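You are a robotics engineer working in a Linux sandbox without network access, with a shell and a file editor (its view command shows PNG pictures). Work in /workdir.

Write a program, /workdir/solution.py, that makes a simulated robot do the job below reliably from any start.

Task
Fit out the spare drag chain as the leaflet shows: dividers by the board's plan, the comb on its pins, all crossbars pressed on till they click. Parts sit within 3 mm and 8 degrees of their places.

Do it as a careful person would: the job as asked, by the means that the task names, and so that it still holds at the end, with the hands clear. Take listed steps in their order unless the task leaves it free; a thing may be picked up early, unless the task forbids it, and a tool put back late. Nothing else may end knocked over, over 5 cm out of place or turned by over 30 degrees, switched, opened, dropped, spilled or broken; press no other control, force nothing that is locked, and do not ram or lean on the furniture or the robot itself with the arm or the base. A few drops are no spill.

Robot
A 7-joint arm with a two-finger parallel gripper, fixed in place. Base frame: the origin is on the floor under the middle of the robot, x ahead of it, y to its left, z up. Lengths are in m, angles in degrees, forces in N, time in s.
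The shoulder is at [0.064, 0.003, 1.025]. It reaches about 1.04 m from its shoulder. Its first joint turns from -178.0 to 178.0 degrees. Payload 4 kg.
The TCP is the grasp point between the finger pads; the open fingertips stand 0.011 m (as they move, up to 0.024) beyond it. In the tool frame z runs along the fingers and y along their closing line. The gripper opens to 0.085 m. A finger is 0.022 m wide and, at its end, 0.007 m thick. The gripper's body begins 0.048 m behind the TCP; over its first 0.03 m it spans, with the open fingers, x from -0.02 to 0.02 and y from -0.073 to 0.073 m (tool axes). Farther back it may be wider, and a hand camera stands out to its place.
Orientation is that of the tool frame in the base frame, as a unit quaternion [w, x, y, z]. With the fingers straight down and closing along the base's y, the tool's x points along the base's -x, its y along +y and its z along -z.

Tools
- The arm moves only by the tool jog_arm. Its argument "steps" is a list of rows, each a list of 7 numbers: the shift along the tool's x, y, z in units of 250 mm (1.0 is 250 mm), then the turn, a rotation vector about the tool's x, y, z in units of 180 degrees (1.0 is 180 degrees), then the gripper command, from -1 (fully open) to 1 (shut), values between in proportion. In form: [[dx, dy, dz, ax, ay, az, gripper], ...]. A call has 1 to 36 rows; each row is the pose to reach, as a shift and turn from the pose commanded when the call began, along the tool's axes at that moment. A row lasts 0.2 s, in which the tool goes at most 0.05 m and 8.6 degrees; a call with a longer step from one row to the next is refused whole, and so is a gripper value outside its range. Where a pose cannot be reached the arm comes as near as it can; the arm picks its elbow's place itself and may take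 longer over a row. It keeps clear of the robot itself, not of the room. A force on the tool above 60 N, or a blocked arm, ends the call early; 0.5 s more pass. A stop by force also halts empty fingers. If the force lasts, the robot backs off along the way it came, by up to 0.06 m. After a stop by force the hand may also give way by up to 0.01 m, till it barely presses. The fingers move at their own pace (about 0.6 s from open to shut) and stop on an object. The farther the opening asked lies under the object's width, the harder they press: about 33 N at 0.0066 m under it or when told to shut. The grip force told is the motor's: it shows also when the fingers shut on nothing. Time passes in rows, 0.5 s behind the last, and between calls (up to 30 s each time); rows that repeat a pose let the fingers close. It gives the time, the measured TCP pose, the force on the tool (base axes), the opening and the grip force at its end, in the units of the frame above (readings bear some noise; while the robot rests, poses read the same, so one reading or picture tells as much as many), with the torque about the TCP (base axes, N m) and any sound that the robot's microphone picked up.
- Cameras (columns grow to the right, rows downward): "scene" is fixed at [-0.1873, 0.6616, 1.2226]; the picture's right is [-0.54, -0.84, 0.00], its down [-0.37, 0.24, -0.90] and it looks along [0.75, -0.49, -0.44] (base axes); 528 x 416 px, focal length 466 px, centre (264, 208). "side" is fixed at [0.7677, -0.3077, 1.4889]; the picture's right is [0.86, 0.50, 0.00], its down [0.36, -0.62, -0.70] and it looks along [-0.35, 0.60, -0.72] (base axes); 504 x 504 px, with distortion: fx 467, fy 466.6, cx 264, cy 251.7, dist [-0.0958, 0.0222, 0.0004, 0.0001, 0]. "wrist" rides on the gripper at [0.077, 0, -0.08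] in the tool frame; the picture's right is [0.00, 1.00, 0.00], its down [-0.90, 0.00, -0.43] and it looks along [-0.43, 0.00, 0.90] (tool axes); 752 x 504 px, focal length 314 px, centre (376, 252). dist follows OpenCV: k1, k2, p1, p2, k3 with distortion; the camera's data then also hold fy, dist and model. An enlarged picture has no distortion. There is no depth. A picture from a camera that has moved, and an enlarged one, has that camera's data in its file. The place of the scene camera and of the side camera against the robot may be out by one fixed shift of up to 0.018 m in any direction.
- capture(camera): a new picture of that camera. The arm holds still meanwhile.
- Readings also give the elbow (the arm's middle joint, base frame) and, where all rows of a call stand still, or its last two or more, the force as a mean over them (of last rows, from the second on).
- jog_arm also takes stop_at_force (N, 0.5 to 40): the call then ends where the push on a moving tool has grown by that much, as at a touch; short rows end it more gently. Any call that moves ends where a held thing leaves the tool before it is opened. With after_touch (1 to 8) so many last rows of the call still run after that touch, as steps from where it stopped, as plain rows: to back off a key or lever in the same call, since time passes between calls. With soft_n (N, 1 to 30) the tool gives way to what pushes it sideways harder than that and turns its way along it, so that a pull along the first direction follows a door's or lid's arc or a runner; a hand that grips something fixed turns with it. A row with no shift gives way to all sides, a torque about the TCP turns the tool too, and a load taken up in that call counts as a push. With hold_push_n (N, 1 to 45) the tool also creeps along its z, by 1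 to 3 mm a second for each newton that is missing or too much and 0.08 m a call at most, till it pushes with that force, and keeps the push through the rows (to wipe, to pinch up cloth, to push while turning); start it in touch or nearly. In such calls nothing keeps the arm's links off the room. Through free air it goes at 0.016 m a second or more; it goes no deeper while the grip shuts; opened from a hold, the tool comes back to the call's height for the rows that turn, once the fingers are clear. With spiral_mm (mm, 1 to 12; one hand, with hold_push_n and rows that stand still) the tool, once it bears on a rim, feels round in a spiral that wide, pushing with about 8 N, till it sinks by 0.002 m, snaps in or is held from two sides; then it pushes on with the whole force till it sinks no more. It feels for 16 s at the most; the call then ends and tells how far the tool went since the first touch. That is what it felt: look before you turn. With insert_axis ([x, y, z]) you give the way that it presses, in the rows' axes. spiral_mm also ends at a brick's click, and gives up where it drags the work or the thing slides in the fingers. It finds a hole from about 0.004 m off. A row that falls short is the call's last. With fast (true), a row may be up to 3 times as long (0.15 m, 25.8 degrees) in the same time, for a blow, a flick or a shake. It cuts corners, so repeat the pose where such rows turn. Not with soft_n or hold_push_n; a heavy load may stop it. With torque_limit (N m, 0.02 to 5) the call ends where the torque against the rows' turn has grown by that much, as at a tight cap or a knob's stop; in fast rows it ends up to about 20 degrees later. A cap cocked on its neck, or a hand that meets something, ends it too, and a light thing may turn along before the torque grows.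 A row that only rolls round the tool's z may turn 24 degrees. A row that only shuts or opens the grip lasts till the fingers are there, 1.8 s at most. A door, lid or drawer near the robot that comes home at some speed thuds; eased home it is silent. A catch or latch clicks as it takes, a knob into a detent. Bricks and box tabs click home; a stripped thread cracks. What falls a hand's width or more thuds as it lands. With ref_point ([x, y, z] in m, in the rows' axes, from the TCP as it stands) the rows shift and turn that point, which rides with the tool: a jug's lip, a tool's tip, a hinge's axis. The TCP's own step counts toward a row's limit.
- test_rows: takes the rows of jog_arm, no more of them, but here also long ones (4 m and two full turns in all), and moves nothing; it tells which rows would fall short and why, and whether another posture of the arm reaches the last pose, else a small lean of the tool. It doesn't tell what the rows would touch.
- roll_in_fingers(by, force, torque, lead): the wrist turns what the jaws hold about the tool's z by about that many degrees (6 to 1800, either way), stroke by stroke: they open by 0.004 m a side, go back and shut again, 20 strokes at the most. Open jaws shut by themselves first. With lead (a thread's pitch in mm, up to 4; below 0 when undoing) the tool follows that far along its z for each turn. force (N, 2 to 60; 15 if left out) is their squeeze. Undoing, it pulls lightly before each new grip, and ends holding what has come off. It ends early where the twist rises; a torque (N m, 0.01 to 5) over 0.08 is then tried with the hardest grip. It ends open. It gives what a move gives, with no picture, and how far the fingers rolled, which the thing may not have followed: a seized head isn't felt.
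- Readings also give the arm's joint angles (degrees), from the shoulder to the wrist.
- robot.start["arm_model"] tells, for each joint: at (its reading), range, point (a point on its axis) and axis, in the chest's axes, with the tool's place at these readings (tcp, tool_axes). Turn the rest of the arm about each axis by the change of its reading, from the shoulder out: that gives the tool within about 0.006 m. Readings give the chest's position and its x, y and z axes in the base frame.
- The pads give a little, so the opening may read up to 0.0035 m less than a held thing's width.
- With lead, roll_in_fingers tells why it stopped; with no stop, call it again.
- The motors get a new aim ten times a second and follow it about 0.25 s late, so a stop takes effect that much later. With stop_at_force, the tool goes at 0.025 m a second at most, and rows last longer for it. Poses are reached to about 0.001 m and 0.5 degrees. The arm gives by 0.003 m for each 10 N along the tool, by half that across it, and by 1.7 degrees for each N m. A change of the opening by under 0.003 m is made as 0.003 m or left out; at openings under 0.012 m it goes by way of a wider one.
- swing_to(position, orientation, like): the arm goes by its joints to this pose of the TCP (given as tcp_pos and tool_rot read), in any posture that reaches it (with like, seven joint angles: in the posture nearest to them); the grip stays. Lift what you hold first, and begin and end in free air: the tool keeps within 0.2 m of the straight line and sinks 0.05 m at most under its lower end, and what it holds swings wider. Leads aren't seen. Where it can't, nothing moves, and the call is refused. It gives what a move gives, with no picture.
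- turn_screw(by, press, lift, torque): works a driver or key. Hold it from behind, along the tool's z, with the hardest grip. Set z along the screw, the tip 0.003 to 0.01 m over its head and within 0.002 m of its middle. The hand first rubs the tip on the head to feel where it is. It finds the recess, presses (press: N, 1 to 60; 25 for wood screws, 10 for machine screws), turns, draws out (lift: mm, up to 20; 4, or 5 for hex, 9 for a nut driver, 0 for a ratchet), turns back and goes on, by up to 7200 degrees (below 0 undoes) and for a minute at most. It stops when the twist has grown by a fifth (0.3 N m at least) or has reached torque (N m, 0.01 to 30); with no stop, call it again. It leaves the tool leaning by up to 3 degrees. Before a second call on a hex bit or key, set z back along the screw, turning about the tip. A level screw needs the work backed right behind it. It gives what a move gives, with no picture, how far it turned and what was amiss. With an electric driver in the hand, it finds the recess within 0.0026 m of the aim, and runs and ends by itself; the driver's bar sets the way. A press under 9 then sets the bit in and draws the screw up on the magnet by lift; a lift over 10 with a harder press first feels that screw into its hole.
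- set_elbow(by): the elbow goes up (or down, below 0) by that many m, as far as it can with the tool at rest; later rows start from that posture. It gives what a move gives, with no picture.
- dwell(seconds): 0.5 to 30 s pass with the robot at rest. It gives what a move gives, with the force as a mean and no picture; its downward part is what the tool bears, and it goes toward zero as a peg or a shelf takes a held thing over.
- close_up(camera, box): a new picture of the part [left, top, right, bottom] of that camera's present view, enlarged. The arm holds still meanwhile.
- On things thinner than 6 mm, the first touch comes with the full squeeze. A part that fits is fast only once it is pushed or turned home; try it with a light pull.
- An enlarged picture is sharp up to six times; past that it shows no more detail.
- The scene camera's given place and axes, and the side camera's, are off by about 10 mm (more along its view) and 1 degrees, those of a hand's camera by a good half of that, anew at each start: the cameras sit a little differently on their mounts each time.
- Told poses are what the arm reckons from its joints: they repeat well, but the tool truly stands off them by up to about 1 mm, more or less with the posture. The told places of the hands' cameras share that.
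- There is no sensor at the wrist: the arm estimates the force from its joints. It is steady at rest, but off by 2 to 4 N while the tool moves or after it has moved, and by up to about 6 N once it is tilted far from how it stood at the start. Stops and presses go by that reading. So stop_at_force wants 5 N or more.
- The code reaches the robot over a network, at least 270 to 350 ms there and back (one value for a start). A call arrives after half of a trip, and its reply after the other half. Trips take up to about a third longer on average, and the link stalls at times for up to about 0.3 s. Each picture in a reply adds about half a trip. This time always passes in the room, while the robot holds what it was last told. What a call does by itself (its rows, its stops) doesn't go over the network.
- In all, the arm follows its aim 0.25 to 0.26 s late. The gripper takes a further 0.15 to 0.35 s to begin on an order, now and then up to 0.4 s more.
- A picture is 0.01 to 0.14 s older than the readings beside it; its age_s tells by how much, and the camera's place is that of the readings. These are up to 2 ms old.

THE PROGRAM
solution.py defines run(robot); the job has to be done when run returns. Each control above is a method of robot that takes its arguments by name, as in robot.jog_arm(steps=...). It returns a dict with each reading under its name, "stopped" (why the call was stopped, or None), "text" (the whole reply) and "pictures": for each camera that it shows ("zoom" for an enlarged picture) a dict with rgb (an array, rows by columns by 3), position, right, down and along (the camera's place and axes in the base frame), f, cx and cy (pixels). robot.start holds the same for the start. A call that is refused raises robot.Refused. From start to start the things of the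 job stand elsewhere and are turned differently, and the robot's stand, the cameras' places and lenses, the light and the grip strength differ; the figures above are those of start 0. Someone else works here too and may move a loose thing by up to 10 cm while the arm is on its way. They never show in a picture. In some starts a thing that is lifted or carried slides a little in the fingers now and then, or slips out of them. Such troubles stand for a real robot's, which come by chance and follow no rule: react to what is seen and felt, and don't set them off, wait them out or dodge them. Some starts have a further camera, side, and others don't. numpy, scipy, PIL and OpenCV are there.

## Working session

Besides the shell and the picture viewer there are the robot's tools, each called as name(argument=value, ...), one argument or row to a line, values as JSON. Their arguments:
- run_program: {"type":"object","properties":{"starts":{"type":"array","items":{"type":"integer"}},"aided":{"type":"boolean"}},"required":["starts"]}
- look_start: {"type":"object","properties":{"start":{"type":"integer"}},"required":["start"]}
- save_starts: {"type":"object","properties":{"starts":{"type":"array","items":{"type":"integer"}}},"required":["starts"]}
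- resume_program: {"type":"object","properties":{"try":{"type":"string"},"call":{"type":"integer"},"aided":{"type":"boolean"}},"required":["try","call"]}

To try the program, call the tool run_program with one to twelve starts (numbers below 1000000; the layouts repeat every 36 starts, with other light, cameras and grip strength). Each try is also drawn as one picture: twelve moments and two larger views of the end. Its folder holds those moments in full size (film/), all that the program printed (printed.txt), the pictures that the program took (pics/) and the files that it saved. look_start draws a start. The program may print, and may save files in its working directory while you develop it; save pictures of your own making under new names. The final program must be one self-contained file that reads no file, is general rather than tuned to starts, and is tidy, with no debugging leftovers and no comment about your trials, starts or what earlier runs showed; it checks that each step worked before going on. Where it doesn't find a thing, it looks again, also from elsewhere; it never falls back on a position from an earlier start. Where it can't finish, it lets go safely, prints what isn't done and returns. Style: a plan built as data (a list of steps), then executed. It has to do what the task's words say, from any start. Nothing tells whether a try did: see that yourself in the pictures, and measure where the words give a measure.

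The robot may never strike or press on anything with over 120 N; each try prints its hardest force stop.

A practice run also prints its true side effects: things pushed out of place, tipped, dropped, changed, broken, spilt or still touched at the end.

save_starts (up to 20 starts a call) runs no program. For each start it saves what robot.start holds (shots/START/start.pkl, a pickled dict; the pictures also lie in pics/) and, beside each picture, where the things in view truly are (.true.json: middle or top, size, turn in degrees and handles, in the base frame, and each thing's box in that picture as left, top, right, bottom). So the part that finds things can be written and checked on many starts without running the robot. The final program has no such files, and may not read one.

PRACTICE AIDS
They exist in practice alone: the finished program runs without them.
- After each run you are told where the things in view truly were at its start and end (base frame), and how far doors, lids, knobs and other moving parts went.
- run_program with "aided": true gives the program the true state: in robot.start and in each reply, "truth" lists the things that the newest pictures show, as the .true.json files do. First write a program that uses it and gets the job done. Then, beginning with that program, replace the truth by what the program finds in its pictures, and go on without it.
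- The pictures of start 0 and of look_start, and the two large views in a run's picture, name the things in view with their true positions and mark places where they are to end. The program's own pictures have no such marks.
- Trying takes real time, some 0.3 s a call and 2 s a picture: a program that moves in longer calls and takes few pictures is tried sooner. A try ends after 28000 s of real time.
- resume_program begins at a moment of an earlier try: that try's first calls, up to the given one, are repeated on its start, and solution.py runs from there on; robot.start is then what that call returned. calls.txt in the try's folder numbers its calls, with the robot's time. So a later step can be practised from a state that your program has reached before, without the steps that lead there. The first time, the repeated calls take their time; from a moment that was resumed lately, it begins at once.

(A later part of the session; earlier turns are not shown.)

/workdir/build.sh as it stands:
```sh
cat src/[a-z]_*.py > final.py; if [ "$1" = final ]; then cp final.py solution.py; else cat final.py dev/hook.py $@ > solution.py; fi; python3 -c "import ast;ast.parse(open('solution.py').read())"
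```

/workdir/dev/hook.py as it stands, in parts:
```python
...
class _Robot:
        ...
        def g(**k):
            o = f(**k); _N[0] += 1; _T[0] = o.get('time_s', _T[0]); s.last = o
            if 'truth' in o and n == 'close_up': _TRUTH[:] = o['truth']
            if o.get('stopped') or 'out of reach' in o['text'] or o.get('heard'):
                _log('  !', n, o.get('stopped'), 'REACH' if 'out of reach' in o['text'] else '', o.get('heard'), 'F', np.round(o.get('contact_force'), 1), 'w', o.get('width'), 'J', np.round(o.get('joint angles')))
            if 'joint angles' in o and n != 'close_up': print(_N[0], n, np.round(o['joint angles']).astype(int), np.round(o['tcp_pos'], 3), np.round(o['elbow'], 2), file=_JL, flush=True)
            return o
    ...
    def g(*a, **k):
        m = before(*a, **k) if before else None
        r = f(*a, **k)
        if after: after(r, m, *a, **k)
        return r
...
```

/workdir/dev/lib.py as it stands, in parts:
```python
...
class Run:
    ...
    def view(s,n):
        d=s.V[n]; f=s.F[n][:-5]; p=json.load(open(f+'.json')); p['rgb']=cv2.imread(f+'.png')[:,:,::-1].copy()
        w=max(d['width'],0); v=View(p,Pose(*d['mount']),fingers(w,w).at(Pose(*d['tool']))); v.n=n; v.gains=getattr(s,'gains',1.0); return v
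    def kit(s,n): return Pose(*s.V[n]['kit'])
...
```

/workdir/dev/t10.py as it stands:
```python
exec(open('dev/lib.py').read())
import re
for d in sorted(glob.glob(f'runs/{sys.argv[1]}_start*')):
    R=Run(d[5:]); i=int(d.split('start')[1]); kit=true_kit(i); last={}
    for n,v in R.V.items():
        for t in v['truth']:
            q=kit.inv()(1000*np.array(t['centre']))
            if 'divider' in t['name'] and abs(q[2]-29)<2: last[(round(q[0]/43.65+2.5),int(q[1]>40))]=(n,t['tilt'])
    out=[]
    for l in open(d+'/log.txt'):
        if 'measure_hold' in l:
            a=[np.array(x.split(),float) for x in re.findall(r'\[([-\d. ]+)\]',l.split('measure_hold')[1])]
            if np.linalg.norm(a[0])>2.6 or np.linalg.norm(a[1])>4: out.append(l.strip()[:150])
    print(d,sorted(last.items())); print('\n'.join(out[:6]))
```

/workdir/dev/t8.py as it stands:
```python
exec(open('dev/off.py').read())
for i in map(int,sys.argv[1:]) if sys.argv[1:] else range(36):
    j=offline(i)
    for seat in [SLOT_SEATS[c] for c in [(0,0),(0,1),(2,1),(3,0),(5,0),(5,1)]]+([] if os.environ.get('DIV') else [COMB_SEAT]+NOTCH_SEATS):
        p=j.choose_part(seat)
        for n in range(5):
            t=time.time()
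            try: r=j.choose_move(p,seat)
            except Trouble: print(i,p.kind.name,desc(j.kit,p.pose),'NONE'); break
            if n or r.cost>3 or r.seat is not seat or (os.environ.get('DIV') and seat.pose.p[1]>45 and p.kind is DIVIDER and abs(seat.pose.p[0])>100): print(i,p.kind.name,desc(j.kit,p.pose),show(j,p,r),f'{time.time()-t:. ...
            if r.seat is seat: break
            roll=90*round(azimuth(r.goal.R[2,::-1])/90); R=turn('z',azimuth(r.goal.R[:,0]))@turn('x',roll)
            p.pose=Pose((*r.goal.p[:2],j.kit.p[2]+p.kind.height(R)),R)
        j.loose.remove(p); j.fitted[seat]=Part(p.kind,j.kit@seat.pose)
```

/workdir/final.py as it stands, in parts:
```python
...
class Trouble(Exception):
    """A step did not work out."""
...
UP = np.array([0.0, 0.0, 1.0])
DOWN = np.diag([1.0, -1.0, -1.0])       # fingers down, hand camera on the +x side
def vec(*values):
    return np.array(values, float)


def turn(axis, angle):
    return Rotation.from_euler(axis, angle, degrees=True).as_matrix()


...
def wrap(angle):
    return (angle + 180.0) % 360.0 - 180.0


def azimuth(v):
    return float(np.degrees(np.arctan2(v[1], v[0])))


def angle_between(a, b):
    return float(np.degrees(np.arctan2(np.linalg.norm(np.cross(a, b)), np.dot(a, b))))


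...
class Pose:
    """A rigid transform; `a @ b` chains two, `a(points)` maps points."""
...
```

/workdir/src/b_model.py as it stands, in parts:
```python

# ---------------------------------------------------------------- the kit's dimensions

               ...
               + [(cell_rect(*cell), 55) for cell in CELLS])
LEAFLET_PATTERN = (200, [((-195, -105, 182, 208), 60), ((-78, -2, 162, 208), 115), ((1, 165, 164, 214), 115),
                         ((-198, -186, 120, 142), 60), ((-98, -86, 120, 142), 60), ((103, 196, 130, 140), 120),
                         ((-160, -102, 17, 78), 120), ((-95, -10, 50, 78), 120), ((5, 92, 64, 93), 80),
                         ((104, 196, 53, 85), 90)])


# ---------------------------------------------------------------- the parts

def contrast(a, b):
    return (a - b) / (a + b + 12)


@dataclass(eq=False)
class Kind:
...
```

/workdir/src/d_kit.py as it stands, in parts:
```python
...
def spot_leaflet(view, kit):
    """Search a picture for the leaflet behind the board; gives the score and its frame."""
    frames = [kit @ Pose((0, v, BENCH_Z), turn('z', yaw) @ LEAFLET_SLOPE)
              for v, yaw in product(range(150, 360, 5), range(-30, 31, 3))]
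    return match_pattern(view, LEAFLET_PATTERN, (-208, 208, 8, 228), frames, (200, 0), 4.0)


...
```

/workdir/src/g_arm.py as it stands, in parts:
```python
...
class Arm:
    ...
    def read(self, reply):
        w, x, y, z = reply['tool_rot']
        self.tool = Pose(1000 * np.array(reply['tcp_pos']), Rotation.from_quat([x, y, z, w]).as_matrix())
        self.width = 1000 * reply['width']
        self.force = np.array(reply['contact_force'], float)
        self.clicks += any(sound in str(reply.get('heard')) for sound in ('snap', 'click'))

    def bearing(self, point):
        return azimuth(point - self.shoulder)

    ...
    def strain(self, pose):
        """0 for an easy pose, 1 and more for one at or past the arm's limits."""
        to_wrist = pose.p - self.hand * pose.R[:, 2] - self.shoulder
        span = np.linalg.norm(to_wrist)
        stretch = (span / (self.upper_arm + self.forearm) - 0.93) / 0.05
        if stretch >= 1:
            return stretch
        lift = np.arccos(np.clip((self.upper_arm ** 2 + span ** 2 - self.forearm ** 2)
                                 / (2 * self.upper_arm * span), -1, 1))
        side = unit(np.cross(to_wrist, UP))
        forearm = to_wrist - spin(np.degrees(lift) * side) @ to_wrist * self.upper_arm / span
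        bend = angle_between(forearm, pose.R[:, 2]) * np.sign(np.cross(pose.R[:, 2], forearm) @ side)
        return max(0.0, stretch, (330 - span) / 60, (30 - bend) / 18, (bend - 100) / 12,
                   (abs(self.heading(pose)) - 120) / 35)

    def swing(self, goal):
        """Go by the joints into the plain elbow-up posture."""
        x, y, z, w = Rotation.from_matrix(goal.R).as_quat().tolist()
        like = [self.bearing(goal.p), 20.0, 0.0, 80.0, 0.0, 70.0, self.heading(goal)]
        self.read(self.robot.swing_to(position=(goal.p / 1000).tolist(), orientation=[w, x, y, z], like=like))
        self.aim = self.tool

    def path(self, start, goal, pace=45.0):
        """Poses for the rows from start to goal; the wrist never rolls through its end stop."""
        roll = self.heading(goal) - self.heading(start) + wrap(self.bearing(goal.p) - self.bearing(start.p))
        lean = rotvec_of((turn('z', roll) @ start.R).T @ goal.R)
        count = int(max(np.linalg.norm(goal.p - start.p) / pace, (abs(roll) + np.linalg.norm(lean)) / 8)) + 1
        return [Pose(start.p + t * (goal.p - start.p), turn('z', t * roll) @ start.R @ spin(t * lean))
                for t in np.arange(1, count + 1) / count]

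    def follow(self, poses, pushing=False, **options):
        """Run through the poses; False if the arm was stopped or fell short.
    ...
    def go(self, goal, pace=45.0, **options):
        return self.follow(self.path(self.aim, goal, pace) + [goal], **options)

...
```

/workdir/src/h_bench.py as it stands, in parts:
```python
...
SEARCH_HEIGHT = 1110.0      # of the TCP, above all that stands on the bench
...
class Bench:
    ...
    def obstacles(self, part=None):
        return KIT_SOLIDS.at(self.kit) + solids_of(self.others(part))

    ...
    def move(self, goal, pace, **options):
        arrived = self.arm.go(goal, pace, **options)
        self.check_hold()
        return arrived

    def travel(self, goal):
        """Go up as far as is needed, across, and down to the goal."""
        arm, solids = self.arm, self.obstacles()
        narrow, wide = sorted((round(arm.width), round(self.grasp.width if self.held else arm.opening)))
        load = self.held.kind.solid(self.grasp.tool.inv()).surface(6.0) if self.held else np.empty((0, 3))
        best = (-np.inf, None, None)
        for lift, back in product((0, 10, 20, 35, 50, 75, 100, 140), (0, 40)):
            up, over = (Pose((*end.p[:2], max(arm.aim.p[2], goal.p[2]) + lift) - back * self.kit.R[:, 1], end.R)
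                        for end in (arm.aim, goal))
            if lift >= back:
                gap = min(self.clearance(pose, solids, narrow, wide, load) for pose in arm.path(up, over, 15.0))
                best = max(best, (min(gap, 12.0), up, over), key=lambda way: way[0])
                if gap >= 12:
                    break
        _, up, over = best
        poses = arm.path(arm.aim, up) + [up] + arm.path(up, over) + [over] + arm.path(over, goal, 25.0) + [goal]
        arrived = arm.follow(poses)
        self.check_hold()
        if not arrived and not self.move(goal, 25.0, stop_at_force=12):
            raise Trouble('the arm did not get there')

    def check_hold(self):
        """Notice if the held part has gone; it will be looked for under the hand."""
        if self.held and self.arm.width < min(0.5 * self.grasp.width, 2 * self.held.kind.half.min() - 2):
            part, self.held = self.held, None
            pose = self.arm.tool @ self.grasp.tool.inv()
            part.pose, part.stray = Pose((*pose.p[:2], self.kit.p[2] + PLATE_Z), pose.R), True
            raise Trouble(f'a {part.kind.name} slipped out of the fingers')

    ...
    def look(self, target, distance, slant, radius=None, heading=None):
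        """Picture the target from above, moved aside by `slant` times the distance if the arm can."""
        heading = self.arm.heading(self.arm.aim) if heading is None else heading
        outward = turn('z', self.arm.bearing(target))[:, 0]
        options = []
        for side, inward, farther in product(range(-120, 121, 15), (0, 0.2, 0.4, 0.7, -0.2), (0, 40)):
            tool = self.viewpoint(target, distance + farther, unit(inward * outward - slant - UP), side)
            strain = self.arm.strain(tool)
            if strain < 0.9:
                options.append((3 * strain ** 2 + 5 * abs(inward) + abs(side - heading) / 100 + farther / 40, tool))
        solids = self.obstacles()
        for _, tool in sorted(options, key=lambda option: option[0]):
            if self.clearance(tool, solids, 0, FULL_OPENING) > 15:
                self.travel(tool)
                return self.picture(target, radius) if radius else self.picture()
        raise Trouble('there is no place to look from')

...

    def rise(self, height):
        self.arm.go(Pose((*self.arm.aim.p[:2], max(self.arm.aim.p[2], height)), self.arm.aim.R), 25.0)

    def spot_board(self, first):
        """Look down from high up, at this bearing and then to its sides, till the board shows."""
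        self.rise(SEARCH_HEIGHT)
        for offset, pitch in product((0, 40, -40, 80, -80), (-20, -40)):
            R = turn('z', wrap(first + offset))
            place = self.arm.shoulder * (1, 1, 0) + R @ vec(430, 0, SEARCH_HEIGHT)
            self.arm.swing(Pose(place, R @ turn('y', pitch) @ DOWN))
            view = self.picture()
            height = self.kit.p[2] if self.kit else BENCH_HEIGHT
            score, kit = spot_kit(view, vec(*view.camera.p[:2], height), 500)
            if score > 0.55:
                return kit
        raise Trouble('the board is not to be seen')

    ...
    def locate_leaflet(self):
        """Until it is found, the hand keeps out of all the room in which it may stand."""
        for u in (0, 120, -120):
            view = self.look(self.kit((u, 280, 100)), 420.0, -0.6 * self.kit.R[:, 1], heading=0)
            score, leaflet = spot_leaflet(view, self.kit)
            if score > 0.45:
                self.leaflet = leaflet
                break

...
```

View /workdir/pics/m.png

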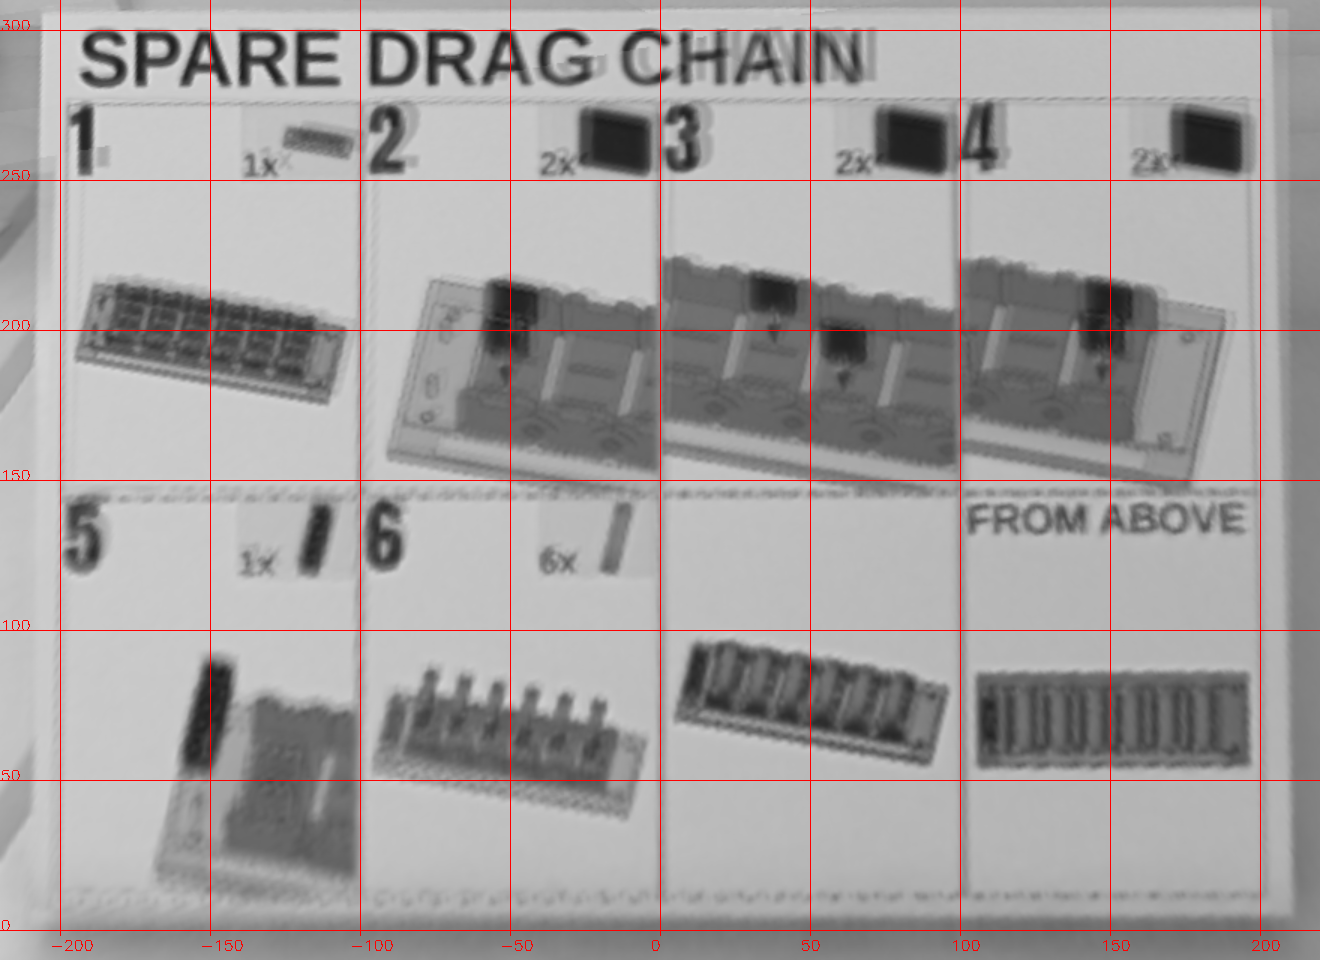

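```bash
cd /workdir && python3 - <<'EOF'
def sub(f,a,b):
    s=open(f).read(); assert s.count(a)==1,(f,a,s.count(a)); open(f,'w').write(s.replace(a,b))
s=open('src/b_model.py').read()
a=s.index('LEAFLET_PATTERN = '); b=s.index('# ------',a)
s=s[:a]+'''LEAFLET_PATTERN = (
    200,
    [(drawing, 100) for drawing in (
        (-193, 68, 282, 299), (-190, -150, 190, 215), (-150, -108, 180, 206), (-66, -2, 158, 210), (1, 50, 170, 222),
        (50, 99, 158, 212), (100, 162, 167, 219), (103, 195, 133, 141), (-140, -102, 25, 75), (-92, -55, 55, 78),
        (-55, -15, 46, 72), (8, 50, 68, 94), (50, 92, 59, 86), (105, 196, 54, 86))]
    + [((u, u + 10, v, v + 21), 80) for u, v in ((-197, 253), (-96, 253), (2, 253), (101, 253), (-197, 121), (-97, 121))]
    + [(part, 35) for part in (
        (-26, -3, 253, 273), (72, 95, 253, 273), (171, 194, 253, 273), (-58, -42, 190, 216), (30, 45, 205, 219),
        (53, 68, 188, 201), (141, 156, 191, 216), (-120, -111, 118, 142), (-157, -145, 53, 91))])


'''+s[b:]
open('src/b_model.py','w').write(s)
sub('src/d_kit.py',"(-208, 208, 8, 228), frames","(-204, 204, 8, 284), frames")
sub('src/g_arm.py',"""        return max(0.0, stretch, (330 - span) / 60, (30 - bend) / 18, (bend - 100) / 12,
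""","""        shoulder = angle_between(to_wrist, UP) - np.degrees(lift)
        return max(0.0, stretch, (330 - span) / 60, (25 - shoulder) / 15, (30 - bend) / 18, (bend - 100) / 12,
""")
sub('src/g_arm.py',"""        self.force = np""","""        self.joints = reply['joint angles']
        self.force = np""")
sub('src/g_arm.py',"""    def swing(self, goal):
""","""    def is_wound_up(self):
        \"\"\"Whether the elbow has wandered far from its plain place, toward a joint's end stop.\"\"\"
        return self.joints[1] < 0 or abs(self.joints[0] - self.bearing(self.tool.p)) > 85

    def swing(self, goal):
""")
sub('src/h_bench.py','''    def travel(self, goal):
        """Go up as far as is needed, across, and down to the goal."""
        arm, solids = self.arm, self.obstacles()
        narrow''','''    def way_to(self, goal):
        """Poses that lead up as far as is needed, across, and down to the goal."""
        arm, solids = self.arm, self.obstacles()
        narrow''')
sub('src/h_bench.py','''        for lift, back in product((0, 10, 20, 35, 50, 75, 100, 140), (0, 40)):
            up, over = (Pose((*end.p[:2], max(arm.aim.p[2], goal.p[2]) + lift) - back * self.kit.R[:, 1], end.R)
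                        for end in (arm.aim, goal))
''','''        for lift, back in product((0, 10, 20, 35, 50, 65, 80, 100, 130, 170), (0, 40)):
            level = min(arm.aim.p[2], goal.p[2]) + lift
            up, over = (Pose((*end.p[:2], max(end.p[2], level)) - back * self.kit.R[:, 1], end.R)
                        for end in (arm.aim, goal))
''')
sub('src/h_bench.py','''        poses = arm.path(arm.aim, up) + [up] + arm.path(up, over) + [over] + arm.path(over, goal, 25.0) + [goal]
        arrived = arm.follow(poses)
        self.check_hold()
        if not arrived and not self.move(goal, 25.0, stop_at_force=12):
            raise Trouble('the arm did not get there')
''','''        return arm.path(arm.aim, up) + [up] + arm.path(up, over) + [over] + arm.path(over, goal, 25.0) + [goal]

    def travel(self, goal):
        for attempt in range(3):
            if not self.held and (self.arm.is_wound_up() or attempt == 2):
                self.swing_above(self.arm.bearing(self.arm.aim.p))
            arrived = self.arm.follow(self.way_to(goal))
            self.check_hold()
            if arrived:
                return
        raise Trouble('the arm did not get there')

    def rise(self, height):
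        self.arm.go(Pose((*self.arm.aim.p[:2], max(self.arm.aim.p[2], height)), self.arm.aim.R), 25.0)

    def swing_above(self, bearing, pitch=-20):
        """Take up the plain posture at this bearing, high over the bench."""
        arm, R = self.arm, turn('z', wrap(bearing))
        goal = Pose(arm.shoulder * (1, 1, 0) + R @ vec(480, 0, SEARCH_HEIGHT), R @ turn('y', pitch) @ DOWN)
        self.rise(SEARCH_HEIGHT)
        if arm.tool.p[2] < SEARCH_HEIGHT - 20:
            arm.go(Pose(goal.p, arm.aim.R), 25.0)
        arm.swing(goal)
''')
sub('src/h_bench.py','''    def rise(self, height):
        self.arm.go(Pose((*self.arm.aim.p[:2], max(self.arm.aim.p[2], height)), self.arm.aim.R), 25.0)

    def spot_board''','''    def spot_board''')
sub('src/h_bench.py','''        self.rise(SEARCH_HEIGHT)
        for offset, pitch in product((0, 40, -40, 80, -80), (-20, -40)):
            R = turn('z', wrap(first + offset))
            place = self.arm.shoulder * (1, 1, 0) + R @ vec(430, 0, SEARCH_HEIGHT)
            self.arm.swing(Pose(place, R @ turn('y', pitch) @ DOWN))
''','''        for offset, pitch in product((0, 40, -40, 80, -80), (-10, -35)):
            self.swing_above(first + offset, pitch)
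''')
sub('src/h_bench.py',"def swing_above(self, bearing, pitch=-20):","def swing_above(self, bearing, pitch=-10):")
sub('src/h_bench.py',"(0, 0.2, 0.4, 0.7, -0.2), (0, 40)","(0, 0.2, 0.4, 0.7, -0.2, -0.4), (0, 40)")
EOF
cat > dev/t17.py <<'EOF'
exec(open('dev/lib.py').read())
T={2:(675,631,-48),13:(694,538,-44),7:(593,473,-45),28:(634,693,-32),9:(457,756,-50)}
for i,(x,y,yaw) in T.items():
    R=Run(f'017_start{i}'); f=vec(x,y,740)-turn('z',yaw)@vec(0,96.5,0); out=[]
    for n in (21,23,25,13,15,17):
        if n in R.V and (n<22 or i in (13,7)):
            t=time.time(); s,g=spot_leaflet(R.view(n),R.kit(21)); out.append(f'{n}: {s:.2f} {(g.p-f)[:2].round()} {azimuth(g.R[:,0])-yaw:.0f}')
    print(i,*out,round(time.time()-t,1),sep=' | ')
EOF
python3 dev/t17.py
```

```text
2 | 21: 0.69 [-2.  0.] -0 | 13: 0.08 [-45. -72.] 3 | 15: 0.05 [-33. -99.] -0 | 17: 0.13 [-108.   -5.] -15 | 2.1
13 | 21: 0.51 [-3.  2.] -1 | 23: 0.56 [ 0. -1.] -1 | 25: 0.54 [-3.  2.] -1 | 13: 0.08 [-265.   45.] 26 | 15: 0.11 [-74. -52.] -7 | 17: 0.11 [-22.  -9.] -28 | 2.1
7 | 21: 0.56 [-1. -2.] 0 | 23: 0.55 [2. 1.] 0 | 25: 0.54 [-4.  0.] 0 | 13: 0.08 [-182.   42.] 24 | 15: 0.16 [ 1. -5.] 0 | 17: 0.22 [ 1. -5.] 0 | 2.2
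28 | 21: 0.67 [-1.  1.] -1 | 13: 0.13 [-206.   29.] -1 | 15: 0.08 [-219.   47.] -7 | 17: 0.11 [-84.  -5.] -31 | 2.1
9 | 21: 0.60 [1. 3.] -1 | 13: 0.11 [1. 3.] -1 | 15: 0.07 [  88. -213.] -7 | 17: 0.08 [  24. -106.] -13 | 2.1
```

```bash
cd /workdir && sed -i 's/if score > 0.45:/if score > 0.33:/' src/h_bench.py && sh build.sh && export DIV=1 OMP_NUM_THREADS=1 OPENBLAS_NUM_THREADS=1 && (timeout 550 python3 -u dev/t8.py $(seq 0 17) > /tmp/a.txt 2>&1 & timeout 550 python3 -u dev/t8.py $(seq 18 35) > /tmp/b.txt 2>&1; wait); cat /tmp/a.txt /tmp/b.txt | sed -E 's/^([0-9]+) .* (c [0-9.]+ w [^ ]+ pad [0-9]+ lean [^ ]+) .* (strain [^ ]+) to \[ *(-?[0-9]+).*/\2 \3 u \4/' | sort | uniq -c
```

```text
     34 c 2.9 w 24.0/40.0 pad 84 lean 0/0 strain 0.0/0.0 u -109
     36 c 2.9 w 24.0/40.0 pad 84 lean 0/0 strain 0.0/0.0 u 109
      2 c 2.9 w 24.0/40.0 pad 84 lean 0/0 strain 0.1/0.0 u -109
      1 c 3.2 w 4.0/20.0 pad 362 lean 25/25 strain 0.6/0.0 u -109
      1 c 3.3 w 4.0/20.0 pad 362 lean 25/25 strain 0.6/0.0 u -109
```

run_program(
  starts=[7,9,35,17,34,10],
  aided=true,
)

```text
start 7: the program ran to its end; ended at 1064 s after 551 calls; force stops 0; side effects: none; picture: runs/022_start7/film.png
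truly, at the start (base frame, m): yellow divider middle [0.336, 0.484, 0.764], turned -45.0 degrees; yellow divider middle [0.301, 0.52, 0.764], turned -45.0 degrees; yellow divider middle [0.276, 0.424, 0.764], turned -45.0 degrees; yellow divider middle [0.24, 0.46, 0.764], turned -45.0 degrees; yellow divider middle [0.216, 0.364, 0.764], turned -45.0 degrees; yellow divider middle [0.18, 0.4, 0.764], turned -45.0 degrees; strain relief comb middle [0.247, 0.303, 0.762], turned 128.0 degrees; blue crossbar middle [0.619, 0.173, 0.754], turned -45.0 degrees; blue crossbar middle [0.702, 0.206, 0.754], turned -101.0 degrees; blue crossbar middle [0.789, 0.133, 0.745], turned -34.0 degrees; blue crossbar middle [0.527, 0.081, 0.754], turned -45.0 degrees; blue crossbar middle [0.555, 0.053, 0.754], turned -45.0 degrees; blue crossbar middle [0.679, 0.043, 0.745], turned -42.0 degrees; green hose plug middle [0.786, 0.071, 0.747], turned -45.0 degrees; green hose plug middle [0.818, 0.039, 0.747], turned -45.0 degrees; red hose plug middle [0.849, 0.008, 0.747], turned -45.0 degrees
truly, at the end (base frame, m): yellow divider middle [0.445, 0.321, 0.778], turned -45.0 degrees; yellow divider middle [0.368, 0.367, 0.778], turned -45.0 degrees; yellow divider middle [0.522, 0.213, 0.778], turned -45.0 degrees; yellow divider middle [0.461, 0.274, 0.778], turned -45.0 degrees; yellow divider middle [0.383, 0.382, 0.778], turned -46.0 degrees; yellow divider middle [0.538, 0.228, 0.778], turned -45.0 degrees; strain relief comb middle [0.347, 0.402, 0.778], turned 135.0 degrees; blue crossbar middle [0.437, 0.312, 0.801], turned -45.0 degrees; blue crossbar middle [0.499, 0.251, 0.801], turned 135.0 degrees; blue crossbar middle [0.53, 0.22, 0.801], turned -45.0 degrees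; blue crossbar middle [0.375, 0.374, 0.801], turned -45.0 degrees; blue crossbar middle [0.406, 0.343, 0.801], turned -45.0 degrees; blue crossbar middle [0.468, 0.282, 0.801], turned -45.0 degrees; spare drag chain middle [0.453, 0.297, 0.775], turned -45.0 degrees; chain kit board middle [0.424, 0.269, 0.748], turned -45.0 degrees; chain leaflet middle [0.593, 0.473, 0.873], turned -45.0 degrees
Trying again: a divider slipped out of the fingers.
Trying again: the comb is no longer where it was.
Trying again: a crossbar slipped out of the fingers.
The drag chain is fitted out.

start 9: the program ran to its end; ended at 894 s after 481 calls; force stops 0; side effects: none; picture: runs/022_start9/film.png
truly, at the start (base frame, m): yellow divider middle [0.23, 0.661, 0.764], turned -45.0 degrees; yellow divider middle [0.194, 0.696, 0.764], turned -45.0 degrees; yellow divider middle [0.17, 0.601, 0.764], turned -45.0 degrees; yellow divider middle [0.134, 0.636, 0.764], turned -45.0 degrees; yellow divider middle [0.11, 0.541, 0.764], turned -45.0 degrees; yellow divider middle [0.074, 0.576, 0.764], turned -45.0 degrees; strain relief comb middle [0.175, 0.351, 0.758], turned -173.0 degrees; blue crossbar middle [0.513, 0.35, 0.754], turned -45.0 degrees; blue crossbar middle [0.615, 0.403, 0.745], turned -134.0 degrees; blue crossbar middle [0.598, 0.283, 0.754], turned -171.0 degrees; blue crossbar middle [0.389, 0.277, 0.754], turned 59.0 degrees; blue crossbar middle [0.449, 0.23, 0.754], turned -45.0 degrees; blue crossbar middle [0.496, 0.216, 0.754], turned -45.0 degrees; spare drag chain middle [0.346, 0.474, 0.775], turned -45.0 degrees; chain kit board middle [0.318, 0.445, 0.748], turned -45.0 degrees; green hose plug middle [0.68, 0.248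, 0.747], turned -45.0 degrees
truly, at the end (base frame, m): yellow divider middle [0.339, 0.498, 0.778], turned -45.0 degrees; yellow divider middle [0.262, 0.544, 0.778], turned -45.0 degrees; yellow divider middle [0.416, 0.389, 0.778], turned -44.0 degrees; yellow divider middle [0.355, 0.451, 0.778], turned -45.0 degrees; yellow divider middle [0.277, 0.559, 0.778], turned -45.0 degrees; yellow divider middle [0.432, 0.405, 0.778], turned -45.0 degrees; strain relief comb middle [0.241, 0.579, 0.778], turned 135.0 degrees; blue crossbar middle [0.362, 0.459, 0.801], turned -45.0 degrees; blue crossbar middle [0.424, 0.397, 0.801], turned 135.0 degrees; blue crossbar middle [0.393, 0.428, 0.801], turned -45.0 degrees; blue crossbar middle [0.27, 0.551, 0.801], turned -45.0 degrees; blue crossbar middle [0.3, 0.52, 0.801], turned -45.0 degrees; blue crossbar middle [0.331, 0.489, 0.801], turned -45.0 degrees; spare drag chain middle [0.347, 0.474, 0.775], turned -45.0 degrees; chain kit board middle [0.318, 0.446, 0.748], turned -45.0 degrees; chain leaflet middle [0.457, 0.756, 0.873], turned -50.0 degrees
The drag chain is fitted out.

start 35: the program ran to its end; ended at 1048 s after 581 calls; force stops 0; side effects: none; picture: runs/022_start35/film.png
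truly, at the start (base frame, m): yellow divider middle [0.442, 0.59, 0.764], turned -45.0 degrees; yellow divider middle [0.407, 0.626, 0.764], turned -45.0 degrees; yellow divider middle [0.382, 0.53, 0.764], turned -45.0 degrees; yellow divider middle [0.346, 0.566, 0.764], turned -45.0 degrees; yellow divider middle [0.322, 0.47, 0.764], turned -45.0 degrees; yellow divider middle [0.286, 0.506, 0.764], turned -45.0 degrees; strain relief comb middle [0.402, 0.333, 0.762], turned -137.0 degrees; blue crossbar middle [0.779, 0.357, 0.748], turned 138.0 degrees; blue crossbar middle [0.722, 0.248, 0.754], turned -107.0 degrees; blue crossbar middle [0.813, 0.135, 0.745], turned -132.0 degrees; blue crossbar middle [0.639, 0.211, 0.754], turned 144.0 degrees; blue crossbar middle [0.661, 0.159, 0.754], turned -45.0 degrees; blue crossbar middle [0.752, 0.077, 0.745], turned 82.0 degrees; chain kit board middle [0.53, 0.375, 0.748], turned -45.0 degrees
truly, at the end (base frame, m): yellow divider middle [0.551, 0.427, 0.778], turned -45.0 degrees; yellow divider middle [0.475, 0.473, 0.778], turned -45.0 degrees; yellow divider middle [0.629, 0.318, 0.778], turned -45.0 degrees; yellow divider middle [0.567, 0.38, 0.778], turned -44.0 degrees; yellow divider middle [0.49, 0.488, 0.778], turned -45.0 degrees; yellow divider middle [0.644, 0.334, 0.778], turned -45.0 degrees; strain relief comb middle [0.454, 0.509, 0.778], turned 135.0 degrees; blue crossbar middle [0.636, 0.326, 0.801], turned 135.0 degrees; blue crossbar middle [0.574, 0.388, 0.801], turned -45.0 degrees; blue crossbar middle [0.605, 0.357, 0.801], turned -45.0 degrees; blue crossbar middle [0.482, 0.48, 0.801], turned 135.0 degrees; blue crossbar middle [0.513, 0.45, 0.801], turned -45.0 degrees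; blue crossbar middle [0.543, 0.419, 0.801], turned 135.0 degrees; spare drag chain middle [0.559, 0.403, 0.775], turned -45.0 degrees; chain kit board middle [0.531, 0.375, 0.748], turned -45.0 degrees; chain leaflet middle [0.78, 0.579, 0.873], turned -53.0 degrees
Trying again: the divider does not go into its place.
The drag chain is fitted out.

start 17: the program ran to its end; ended at 1118 s after 559 calls; force stops 0; side effects: none; picture: runs/022_start17/film.png
truly, at the start (base frame, m): yellow divider middle [0.371, 0.59, 0.764], turned -45.0 degrees; yellow divider middle [0.336, 0.626, 0.764], turned -45.0 degrees; yellow divider middle [0.311, 0.53, 0.764], turned -45.0 degrees; yellow divider middle [0.276, 0.566, 0.764], turned -45.0 degrees; yellow divider middle [0.251, 0.47, 0.764], turned -45.0 degrees; yellow divider middle [0.216, 0.506, 0.764], turned -45.0 degrees; strain relief comb middle [0.332, 0.357, 0.762], turned 141.0 degrees; blue crossbar middle [0.636, 0.25, 0.754], turned -77.0 degrees; blue crossbar middle [0.76, 0.319, 0.751], turned -11.0 degrees; blue crossbar middle [0.757, 0.205, 0.751], turned 10.0 degrees; blue crossbar middle [0.562, 0.187, 0.754], turned -45.0 degrees; blue crossbar middle [0.59, 0.159, 0.754], turned -45.0 degrees; blue crossbar middle [0.628, 0.109, 0.754], turned 0.0 degrees; chain kit board middle [0.46, 0.375, 0.748], turned -45.0 degrees; spare drag chain middle [0.488, 0.403, 0.775], turned -45.0 degrees; green hose plug middle [0.821, 0.177, 0.747], turned -45.0 degrees
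truly, at the end (base frame, m): yellow divider middle [0.481, 0.426, 0.778], turned -45.0 degrees; yellow divider middle [0.403, 0.473, 0.778], turned -46.0 degrees; yellow divider middle [0.557, 0.319, 0.778], turned -45.0 degrees; yellow divider middle [0.496, 0.38, 0.778], turned -45.0 degrees; yellow divider middle [0.419, 0.488, 0.778], turned -45.0 degrees; yellow divider middle [0.573, 0.334, 0.778], turned -45.0 degrees; strain relief comb middle [0.383, 0.509, 0.778], turned 135.0 degrees; blue crossbar middle [0.504, 0.388, 0.801], turned -45.0 degrees; blue crossbar middle [0.738, 0.335, 0.751], turned 16.0 degrees; blue crossbar middle [0.534, 0.357, 0.801], turned -45.0 degrees; blue crossbar middle [0.411, 0.48, 0.801], turned -46.0 degrees; blue crossbar middle [0.442, 0.449, 0.801], turned -45.0 degrees; blue crossbar middle [0.473, 0.419, 0.801], turned 135.0 degrees; chain kit board middle [0.46, 0.375, 0.748], turned -45.0 degrees; spare drag chain middle [0.488, 0.403, 0.775], turned -45.0 degrees; chain leaflet middle [0.619, 0.637, 0.873], turned -52.0 degrees
Trying again: a crossbar slipped out of the fingers.
Trying again: the crossbar cannot be gripped where it lies.
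Trying again: the crossbar cannot be gripped where it lies.
Trying again: the crossbar cannot be gripped where it lies.
Trying again: the crossbar cannot be gripped where it lies.
Trying again: the crossbar cannot be gripped where it lies.
Trying again: the crossbar cannot be gripped where it lies.
Trying again: the crossbar cannot be gripped where it lies.
Trying again: the crossbar cannot be gripped where it lies.
Trying again: the crossbar cannot be gripped where it lies.
Trying again: the crossbar cannot be gripped where it lies.
Trying again: the crossbar cannot be gripped where it lies.
Stopped: the crossbar cannot be gripped where it lies. Not done: crossbar laid on link 6; crossbar of link 6 pressed till it clicks; comb checked; crossbar of link 1 checked; crossbar of link 2 checked; crossbar of link 3 checked; crossbar of link 4 checked; crossbar of link 5 checked; crossbar of link 6 checked

start 34: the program ran to its end; ended at 840 s after 443 calls; force stops 0; side effects: none; picture: runs/022_start34/film.png
truly, at the start (base frame, m): yellow divider middle [0.336, 0.555, 0.764], turned -45.0 degrees; yellow divider middle [0.301, 0.59, 0.764], turned -45.0 degrees; yellow divider middle [0.276, 0.495, 0.764], turned -45.0 degrees; yellow divider middle [0.24, 0.53, 0.764], turned -45.0 degrees; yellow divider middle [0.216, 0.435, 0.764], turned -45.0 degrees; yellow divider middle [0.18, 0.47, 0.764], turned -45.0 degrees; strain relief comb middle [0.212, 0.348, 0.762], turned 9.0 degrees; blue crossbar middle [0.619, 0.244, 0.754], turned -45.0 degrees; blue crossbar middle [0.698, 0.275, 0.754], turned 22.0 degrees; blue crossbar middle [0.686, 0.131, 0.75], turned 164.0 degrees; blue crossbar middle [0.511, 0.182, 0.754], turned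 35.0 degrees; blue crossbar middle [0.555, 0.124, 0.754], turned -45.0 degrees; blue crossbar middle [0.596, 0.06, 0.753], turned -160.0 degrees; spare drag chain middle [0.453, 0.368, 0.775], turned -45.0 degrees; chain kit board middle [0.424, 0.339, 0.748], turned -45.0 degrees
truly, at the end (base frame, m): yellow divider middle [0.445, 0.391, 0.778], turned -45.0 degrees; yellow divider middle [0.368, 0.437, 0.778], turned -45.0 degrees; yellow divider middle [0.522, 0.283, 0.778], turned -45.0 degrees; yellow divider middle [0.461, 0.345, 0.778], turned -45.0 degrees; yellow divider middle [0.384, 0.453, 0.778], turned -45.0 degrees; yellow divider middle [0.537, 0.298, 0.778], turned -45.0 degrees; strain relief comb middle [0.348, 0.473, 0.778], turned -45.0 degrees; blue crossbar middle [0.468, 0.352, 0.801], turned -45.0 degrees; blue crossbar middle [0.53, 0.291, 0.801], turned 135.0 degrees; blue crossbar middle [0.499, 0.322, 0.801], turned -46.0 degrees; blue crossbar middle [0.376, 0.445, 0.801], turned 135.0 degrees; blue crossbar middle [0.406, 0.414, 0.801], turned -45.0 degrees; blue crossbar middle [0.437, 0.383, 0.801], turned -45.0 degrees; spare drag chain middle [0.453, 0.368, 0.775], turned -45.0 degrees; chain kit board middle [0.424, 0.34, 0.748], turned -45.0 degrees; chain leaflet middle [0.614, 0.585, 0.873], turned -41.0 degrees
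The drag chain is fitted out.

start 10: the program ran to its end; ended at 1120 s after 614 calls; force stops 0; side effects: none; picture: runs/022_start10/film.png
truly, at the start (base frame, m): yellow divider middle [0.336, 0.626, 0.764], turned -45.0 degrees; yellow divider middle [0.301, 0.661, 0.764], turned -45.0 degrees; yellow divider middle [0.276, 0.566, 0.764], turned -45.0 degrees; yellow divider middle [0.24, 0.601, 0.764], turned -45.0 degrees; yellow divider middle [0.216, 0.506, 0.764], turned -45.0 degrees; yellow divider middle [0.18, 0.541, 0.764], turned -45.0 degrees; strain relief comb middle [0.306, 0.391, 0.762], turned -121.0 degrees; blue crossbar middle [0.605, 0.434, 0.754], turned 41.0 degrees; blue crossbar middle [0.726, 0.358, 0.745], turned -129.0 degrees; blue crossbar middle [0.677, 0.284, 0.754], turned 31.0 degrees; blue crossbar middle [0.465, 0.28, 0.754], turned -128.0 degrees; blue crossbar middle [0.555, 0.194, 0.754], turned -45.0 degrees; blue crossbar middle [0.612, 0.163, 0.754], turned -73.0 degrees; chain kit board middle [0.424, 0.41, 0.748], turned -45.0 degrees; spare drag chain middle [0.453, 0.438, 0.775], turned -45.0 degrees
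truly, at the end (base frame, m): yellow divider middle [0.446, 0.462, 0.778], turned -45.0 degrees; yellow divider middle [0.368, 0.508, 0.778], turned -45.0 degrees; yellow divider middle [0.522, 0.353, 0.778], turned -44.0 degrees; yellow divider middle [0.46, 0.416, 0.778], turned -45.0 degrees; yellow divider middle [0.384, 0.523, 0.778], turned -45.0 degrees; yellow divider middle [0.538, 0.369, 0.778], turned -45.0 degrees; strain relief comb middle [0.348, 0.544, 0.778], turned 135.0 degrees; blue crossbar middle [0.437, 0.454, 0.801], turned -45.0 degrees; blue crossbar middle [0.468, 0.423, 0.801], turned -45.0 degrees; blue crossbar middle [0.53, 0.362, 0.801], turned 135.0 degrees; blue crossbar middle [0.376, 0.516, 0.801], turned 135.0 degrees; blue crossbar middle [0.499, 0.392, 0.801], turned -45.0 degrees; blue crossbar middle [0.407, 0.485, 0.801], turned -45.0 degrees; spare drag chain middle [0.453, 0.439, 0.775], turned -45.0 degrees; chain kit board middle [0.424, 0.41, 0.748], turned -45.0 degrees; chain leaflet middle [0.59, 0.673, 0.873], turned -46.0 degrees
Trying again: the divider does not go into its place.
Trying again: the divider has shifted too far in the fingers.
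The drag chain is fitted out.
```

```bash
cd /workdir && ls && wc -l src/* && ls runs | tail -20 && python3 dev/t10.py 022
```

```text
build.sh
dev
final.py
pics
runs
shots
solution.py
src
start0
tab.py
  138 src/a_head.py
  142 src/b_model.py
   53 src/c_view.py
  157 src/d_kit.py
  160 src/e_parts.py
   66 src/f_hand.py
  109 src/g_arm.py
  242 src/h_bench.py
  128 src/i_planner.py
  258 src/j_job.py
   37 src/z_run.py
 1490 total
014_start5
014_start6
015_start3
016_start1
017_start13
017_start2
017_start28
017_start35
017_start7
017_start9
018_start9
019_start9
020_start9
021_start7
022_start10
022_start17
022_start34
022_start35
022_start7
022_start9
runs/022_start10 [((-4, 1), (76, 5)), ((-2, 0), (185, 2)), ((0, 0), (613, 0)), ((0, 1), (613, 0)), ((2, 1), (613, 0)), ((3, 0), (613, 0)), ((5, 0), (613, 0)), ((5, 1), (613, 0))]
[36 96s]     measure_hold divider [-1.5 -0.5 -2.2] [-0.2 -3.8 -0.1] merit 0.59  |true-est [ 2.4  0.5 -4.6] yaw 0 tilt 0
[181 321s]     measure_hold divider [-0.6  3.3  5.2] [-0.9  0.1 -0. ] merit 0.87  |true-est [ 0.9 -2.1 -5.9] yaw 0 tilt 1
[209 377s]     measure_hold divider [-0.4  1.9  2.4] [-2.6  0.   0.1] merit 0.74  |true-est [ 0.8 -1.6 -3.8] yaw 0 tilt 0
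[441 809s]     measure_hold crossbar [-1.2 -0.2  2.7] [0.1 0.7 0.3] merit 0.83  |true-est [ 0.2 -0.9 -1.8] yaw 0 tilt 1
[522 957s]     measure_hold crossbar [1.4 0.  2.9] [-0.  -1.8  0.3] merit 0.80  |true-est [ 0.2 -1.5 -2.3] yaw 0 tilt 1
runs/022_start17 [((0, 0), (558, 0)), ((0, 1), (558, 0)), ((2, 1), (558, 0)), ((3, 0), (558, 0)), ((5, 0), (558, 0)), ((5, 1), (558, 0))]

runs/022_start34 [((0, 0), (442, 0)), ((0, 1), (442, 0)), ((2, 1), (442, 0)), ((3, 0), (442, 0)), ((5, 0), (442, 0)), ((5, 1), (442, 0))]
[165 329s]     measure_hold divider [-0.5  1.2  2.4] [-0.3  0.1  0.1] merit 0.82  |true-est [-0.3 -1.5 -1.1] yaw 0 tilt 2
runs/022_start35 [((0, 0), (580, 0)), ((0, 1), (580, 0)), ((2, 1), (580, 0)), ((3, 0), (580, 0)), ((5, 0), (580, 0)), ((5, 1), (580, 0))]
[61 135s]     measure_hold divider [0.  0.3 2.6] [ 3.3 -0.4 -0. ] merit 0.80  |true-est [-0.3 -1.3 -3. ] yaw 1 tilt 2
[67 143s]     measure_hold divider [-0.3  1.1  2.6] [ 4.7 -0.1  0. ] merit 0.84  |true-est [ 0.4 -1.8 -3.8] yaw -0 tilt 1
[73 152s]     measure_hold divider [-0.2  1.9  2.9] [0.7 0.  0. ] merit 0.83  |true-est [ 0.1 -4.  -6.3] yaw -0 tilt 3
[104 192s]     measure_hold divider [ 0.3 -0.8 -4.8] [ 0.9  0.1 -0. ] merit 0.94  |true-est [-0.3 -0.5  0.9] yaw -0 tilt 4
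[106 195s]     measure_hold divider [-0.2  0.1  1.9] [-6.  -0.1  0. ] merit 0.92  |true-est [ 0.5 -0.9 -1.2] yaw -0 tilt 5
[212 385s]     measure_hold divider [-0.5  0.4 -2.9] [-0.2 -2.7  0.2] merit 0.69  |true-est [ 1.3  0.1 -1. ] yaw -0 tilt 1
runs/022_start7 [((0, 0), (550, 0)), ((0, 1), (550, 0)), ((2, 1), (550, 0)), ((3, 0), (550, 0)), ((5, 0), (550, 0)), ((5, 1), (550, 0))]
[37 102s]     measure_hold divider [-0.1 -0.6 -0.3] [-0.1 -4.4 -0.1] merit 0.83  |true-est [0.7 0.6 0.4] yaw -0 tilt 1
[425 842s]     measure_hold crossbar [-0.   1.9  0.6] [-4.7  0.1 -0.1] merit 0.82  |true-est [-1.2  2.4  2.3] yaw 120 tilt 9
[425 842s]     measure_hold crossbar [-0.1 -2.7  3.8] [-10.2   0.3  -0.2] merit 0.88  |true-est [ 1.  -1.7 -0.8] yaw 120 tilt 9
runs/022_start9 [((0, 0), (480, 0)), ((0, 1), (480, 0)), ((2, 1), (480, 0)), ((3, 0), (480, 0)), ((5, 0), (480, 0)), ((5, 1), (480, 0))]
[60 143s]     measure_hold divider [-0.5  1.   3.8] [-2.   0.1 -0.1] merit 0.70  |true-est [ 0.1 -1.9 -2.9] yaw 0 tilt 1
[184 352s]     measure_hold divider [0.1 1.6 3.4] [-4.4  0.1  0.1] merit 0.91  |true-est [-0.3 -3.1 -2.3] yaw 0 tilt 1
[395 741s]     measure_hold crossbar [-2.3  0.8  1.6] [-0.2  3.  -0. ] merit 0.85  |true-est [-0.7 -2.1 -2.2] yaw 0 tilt 2
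```

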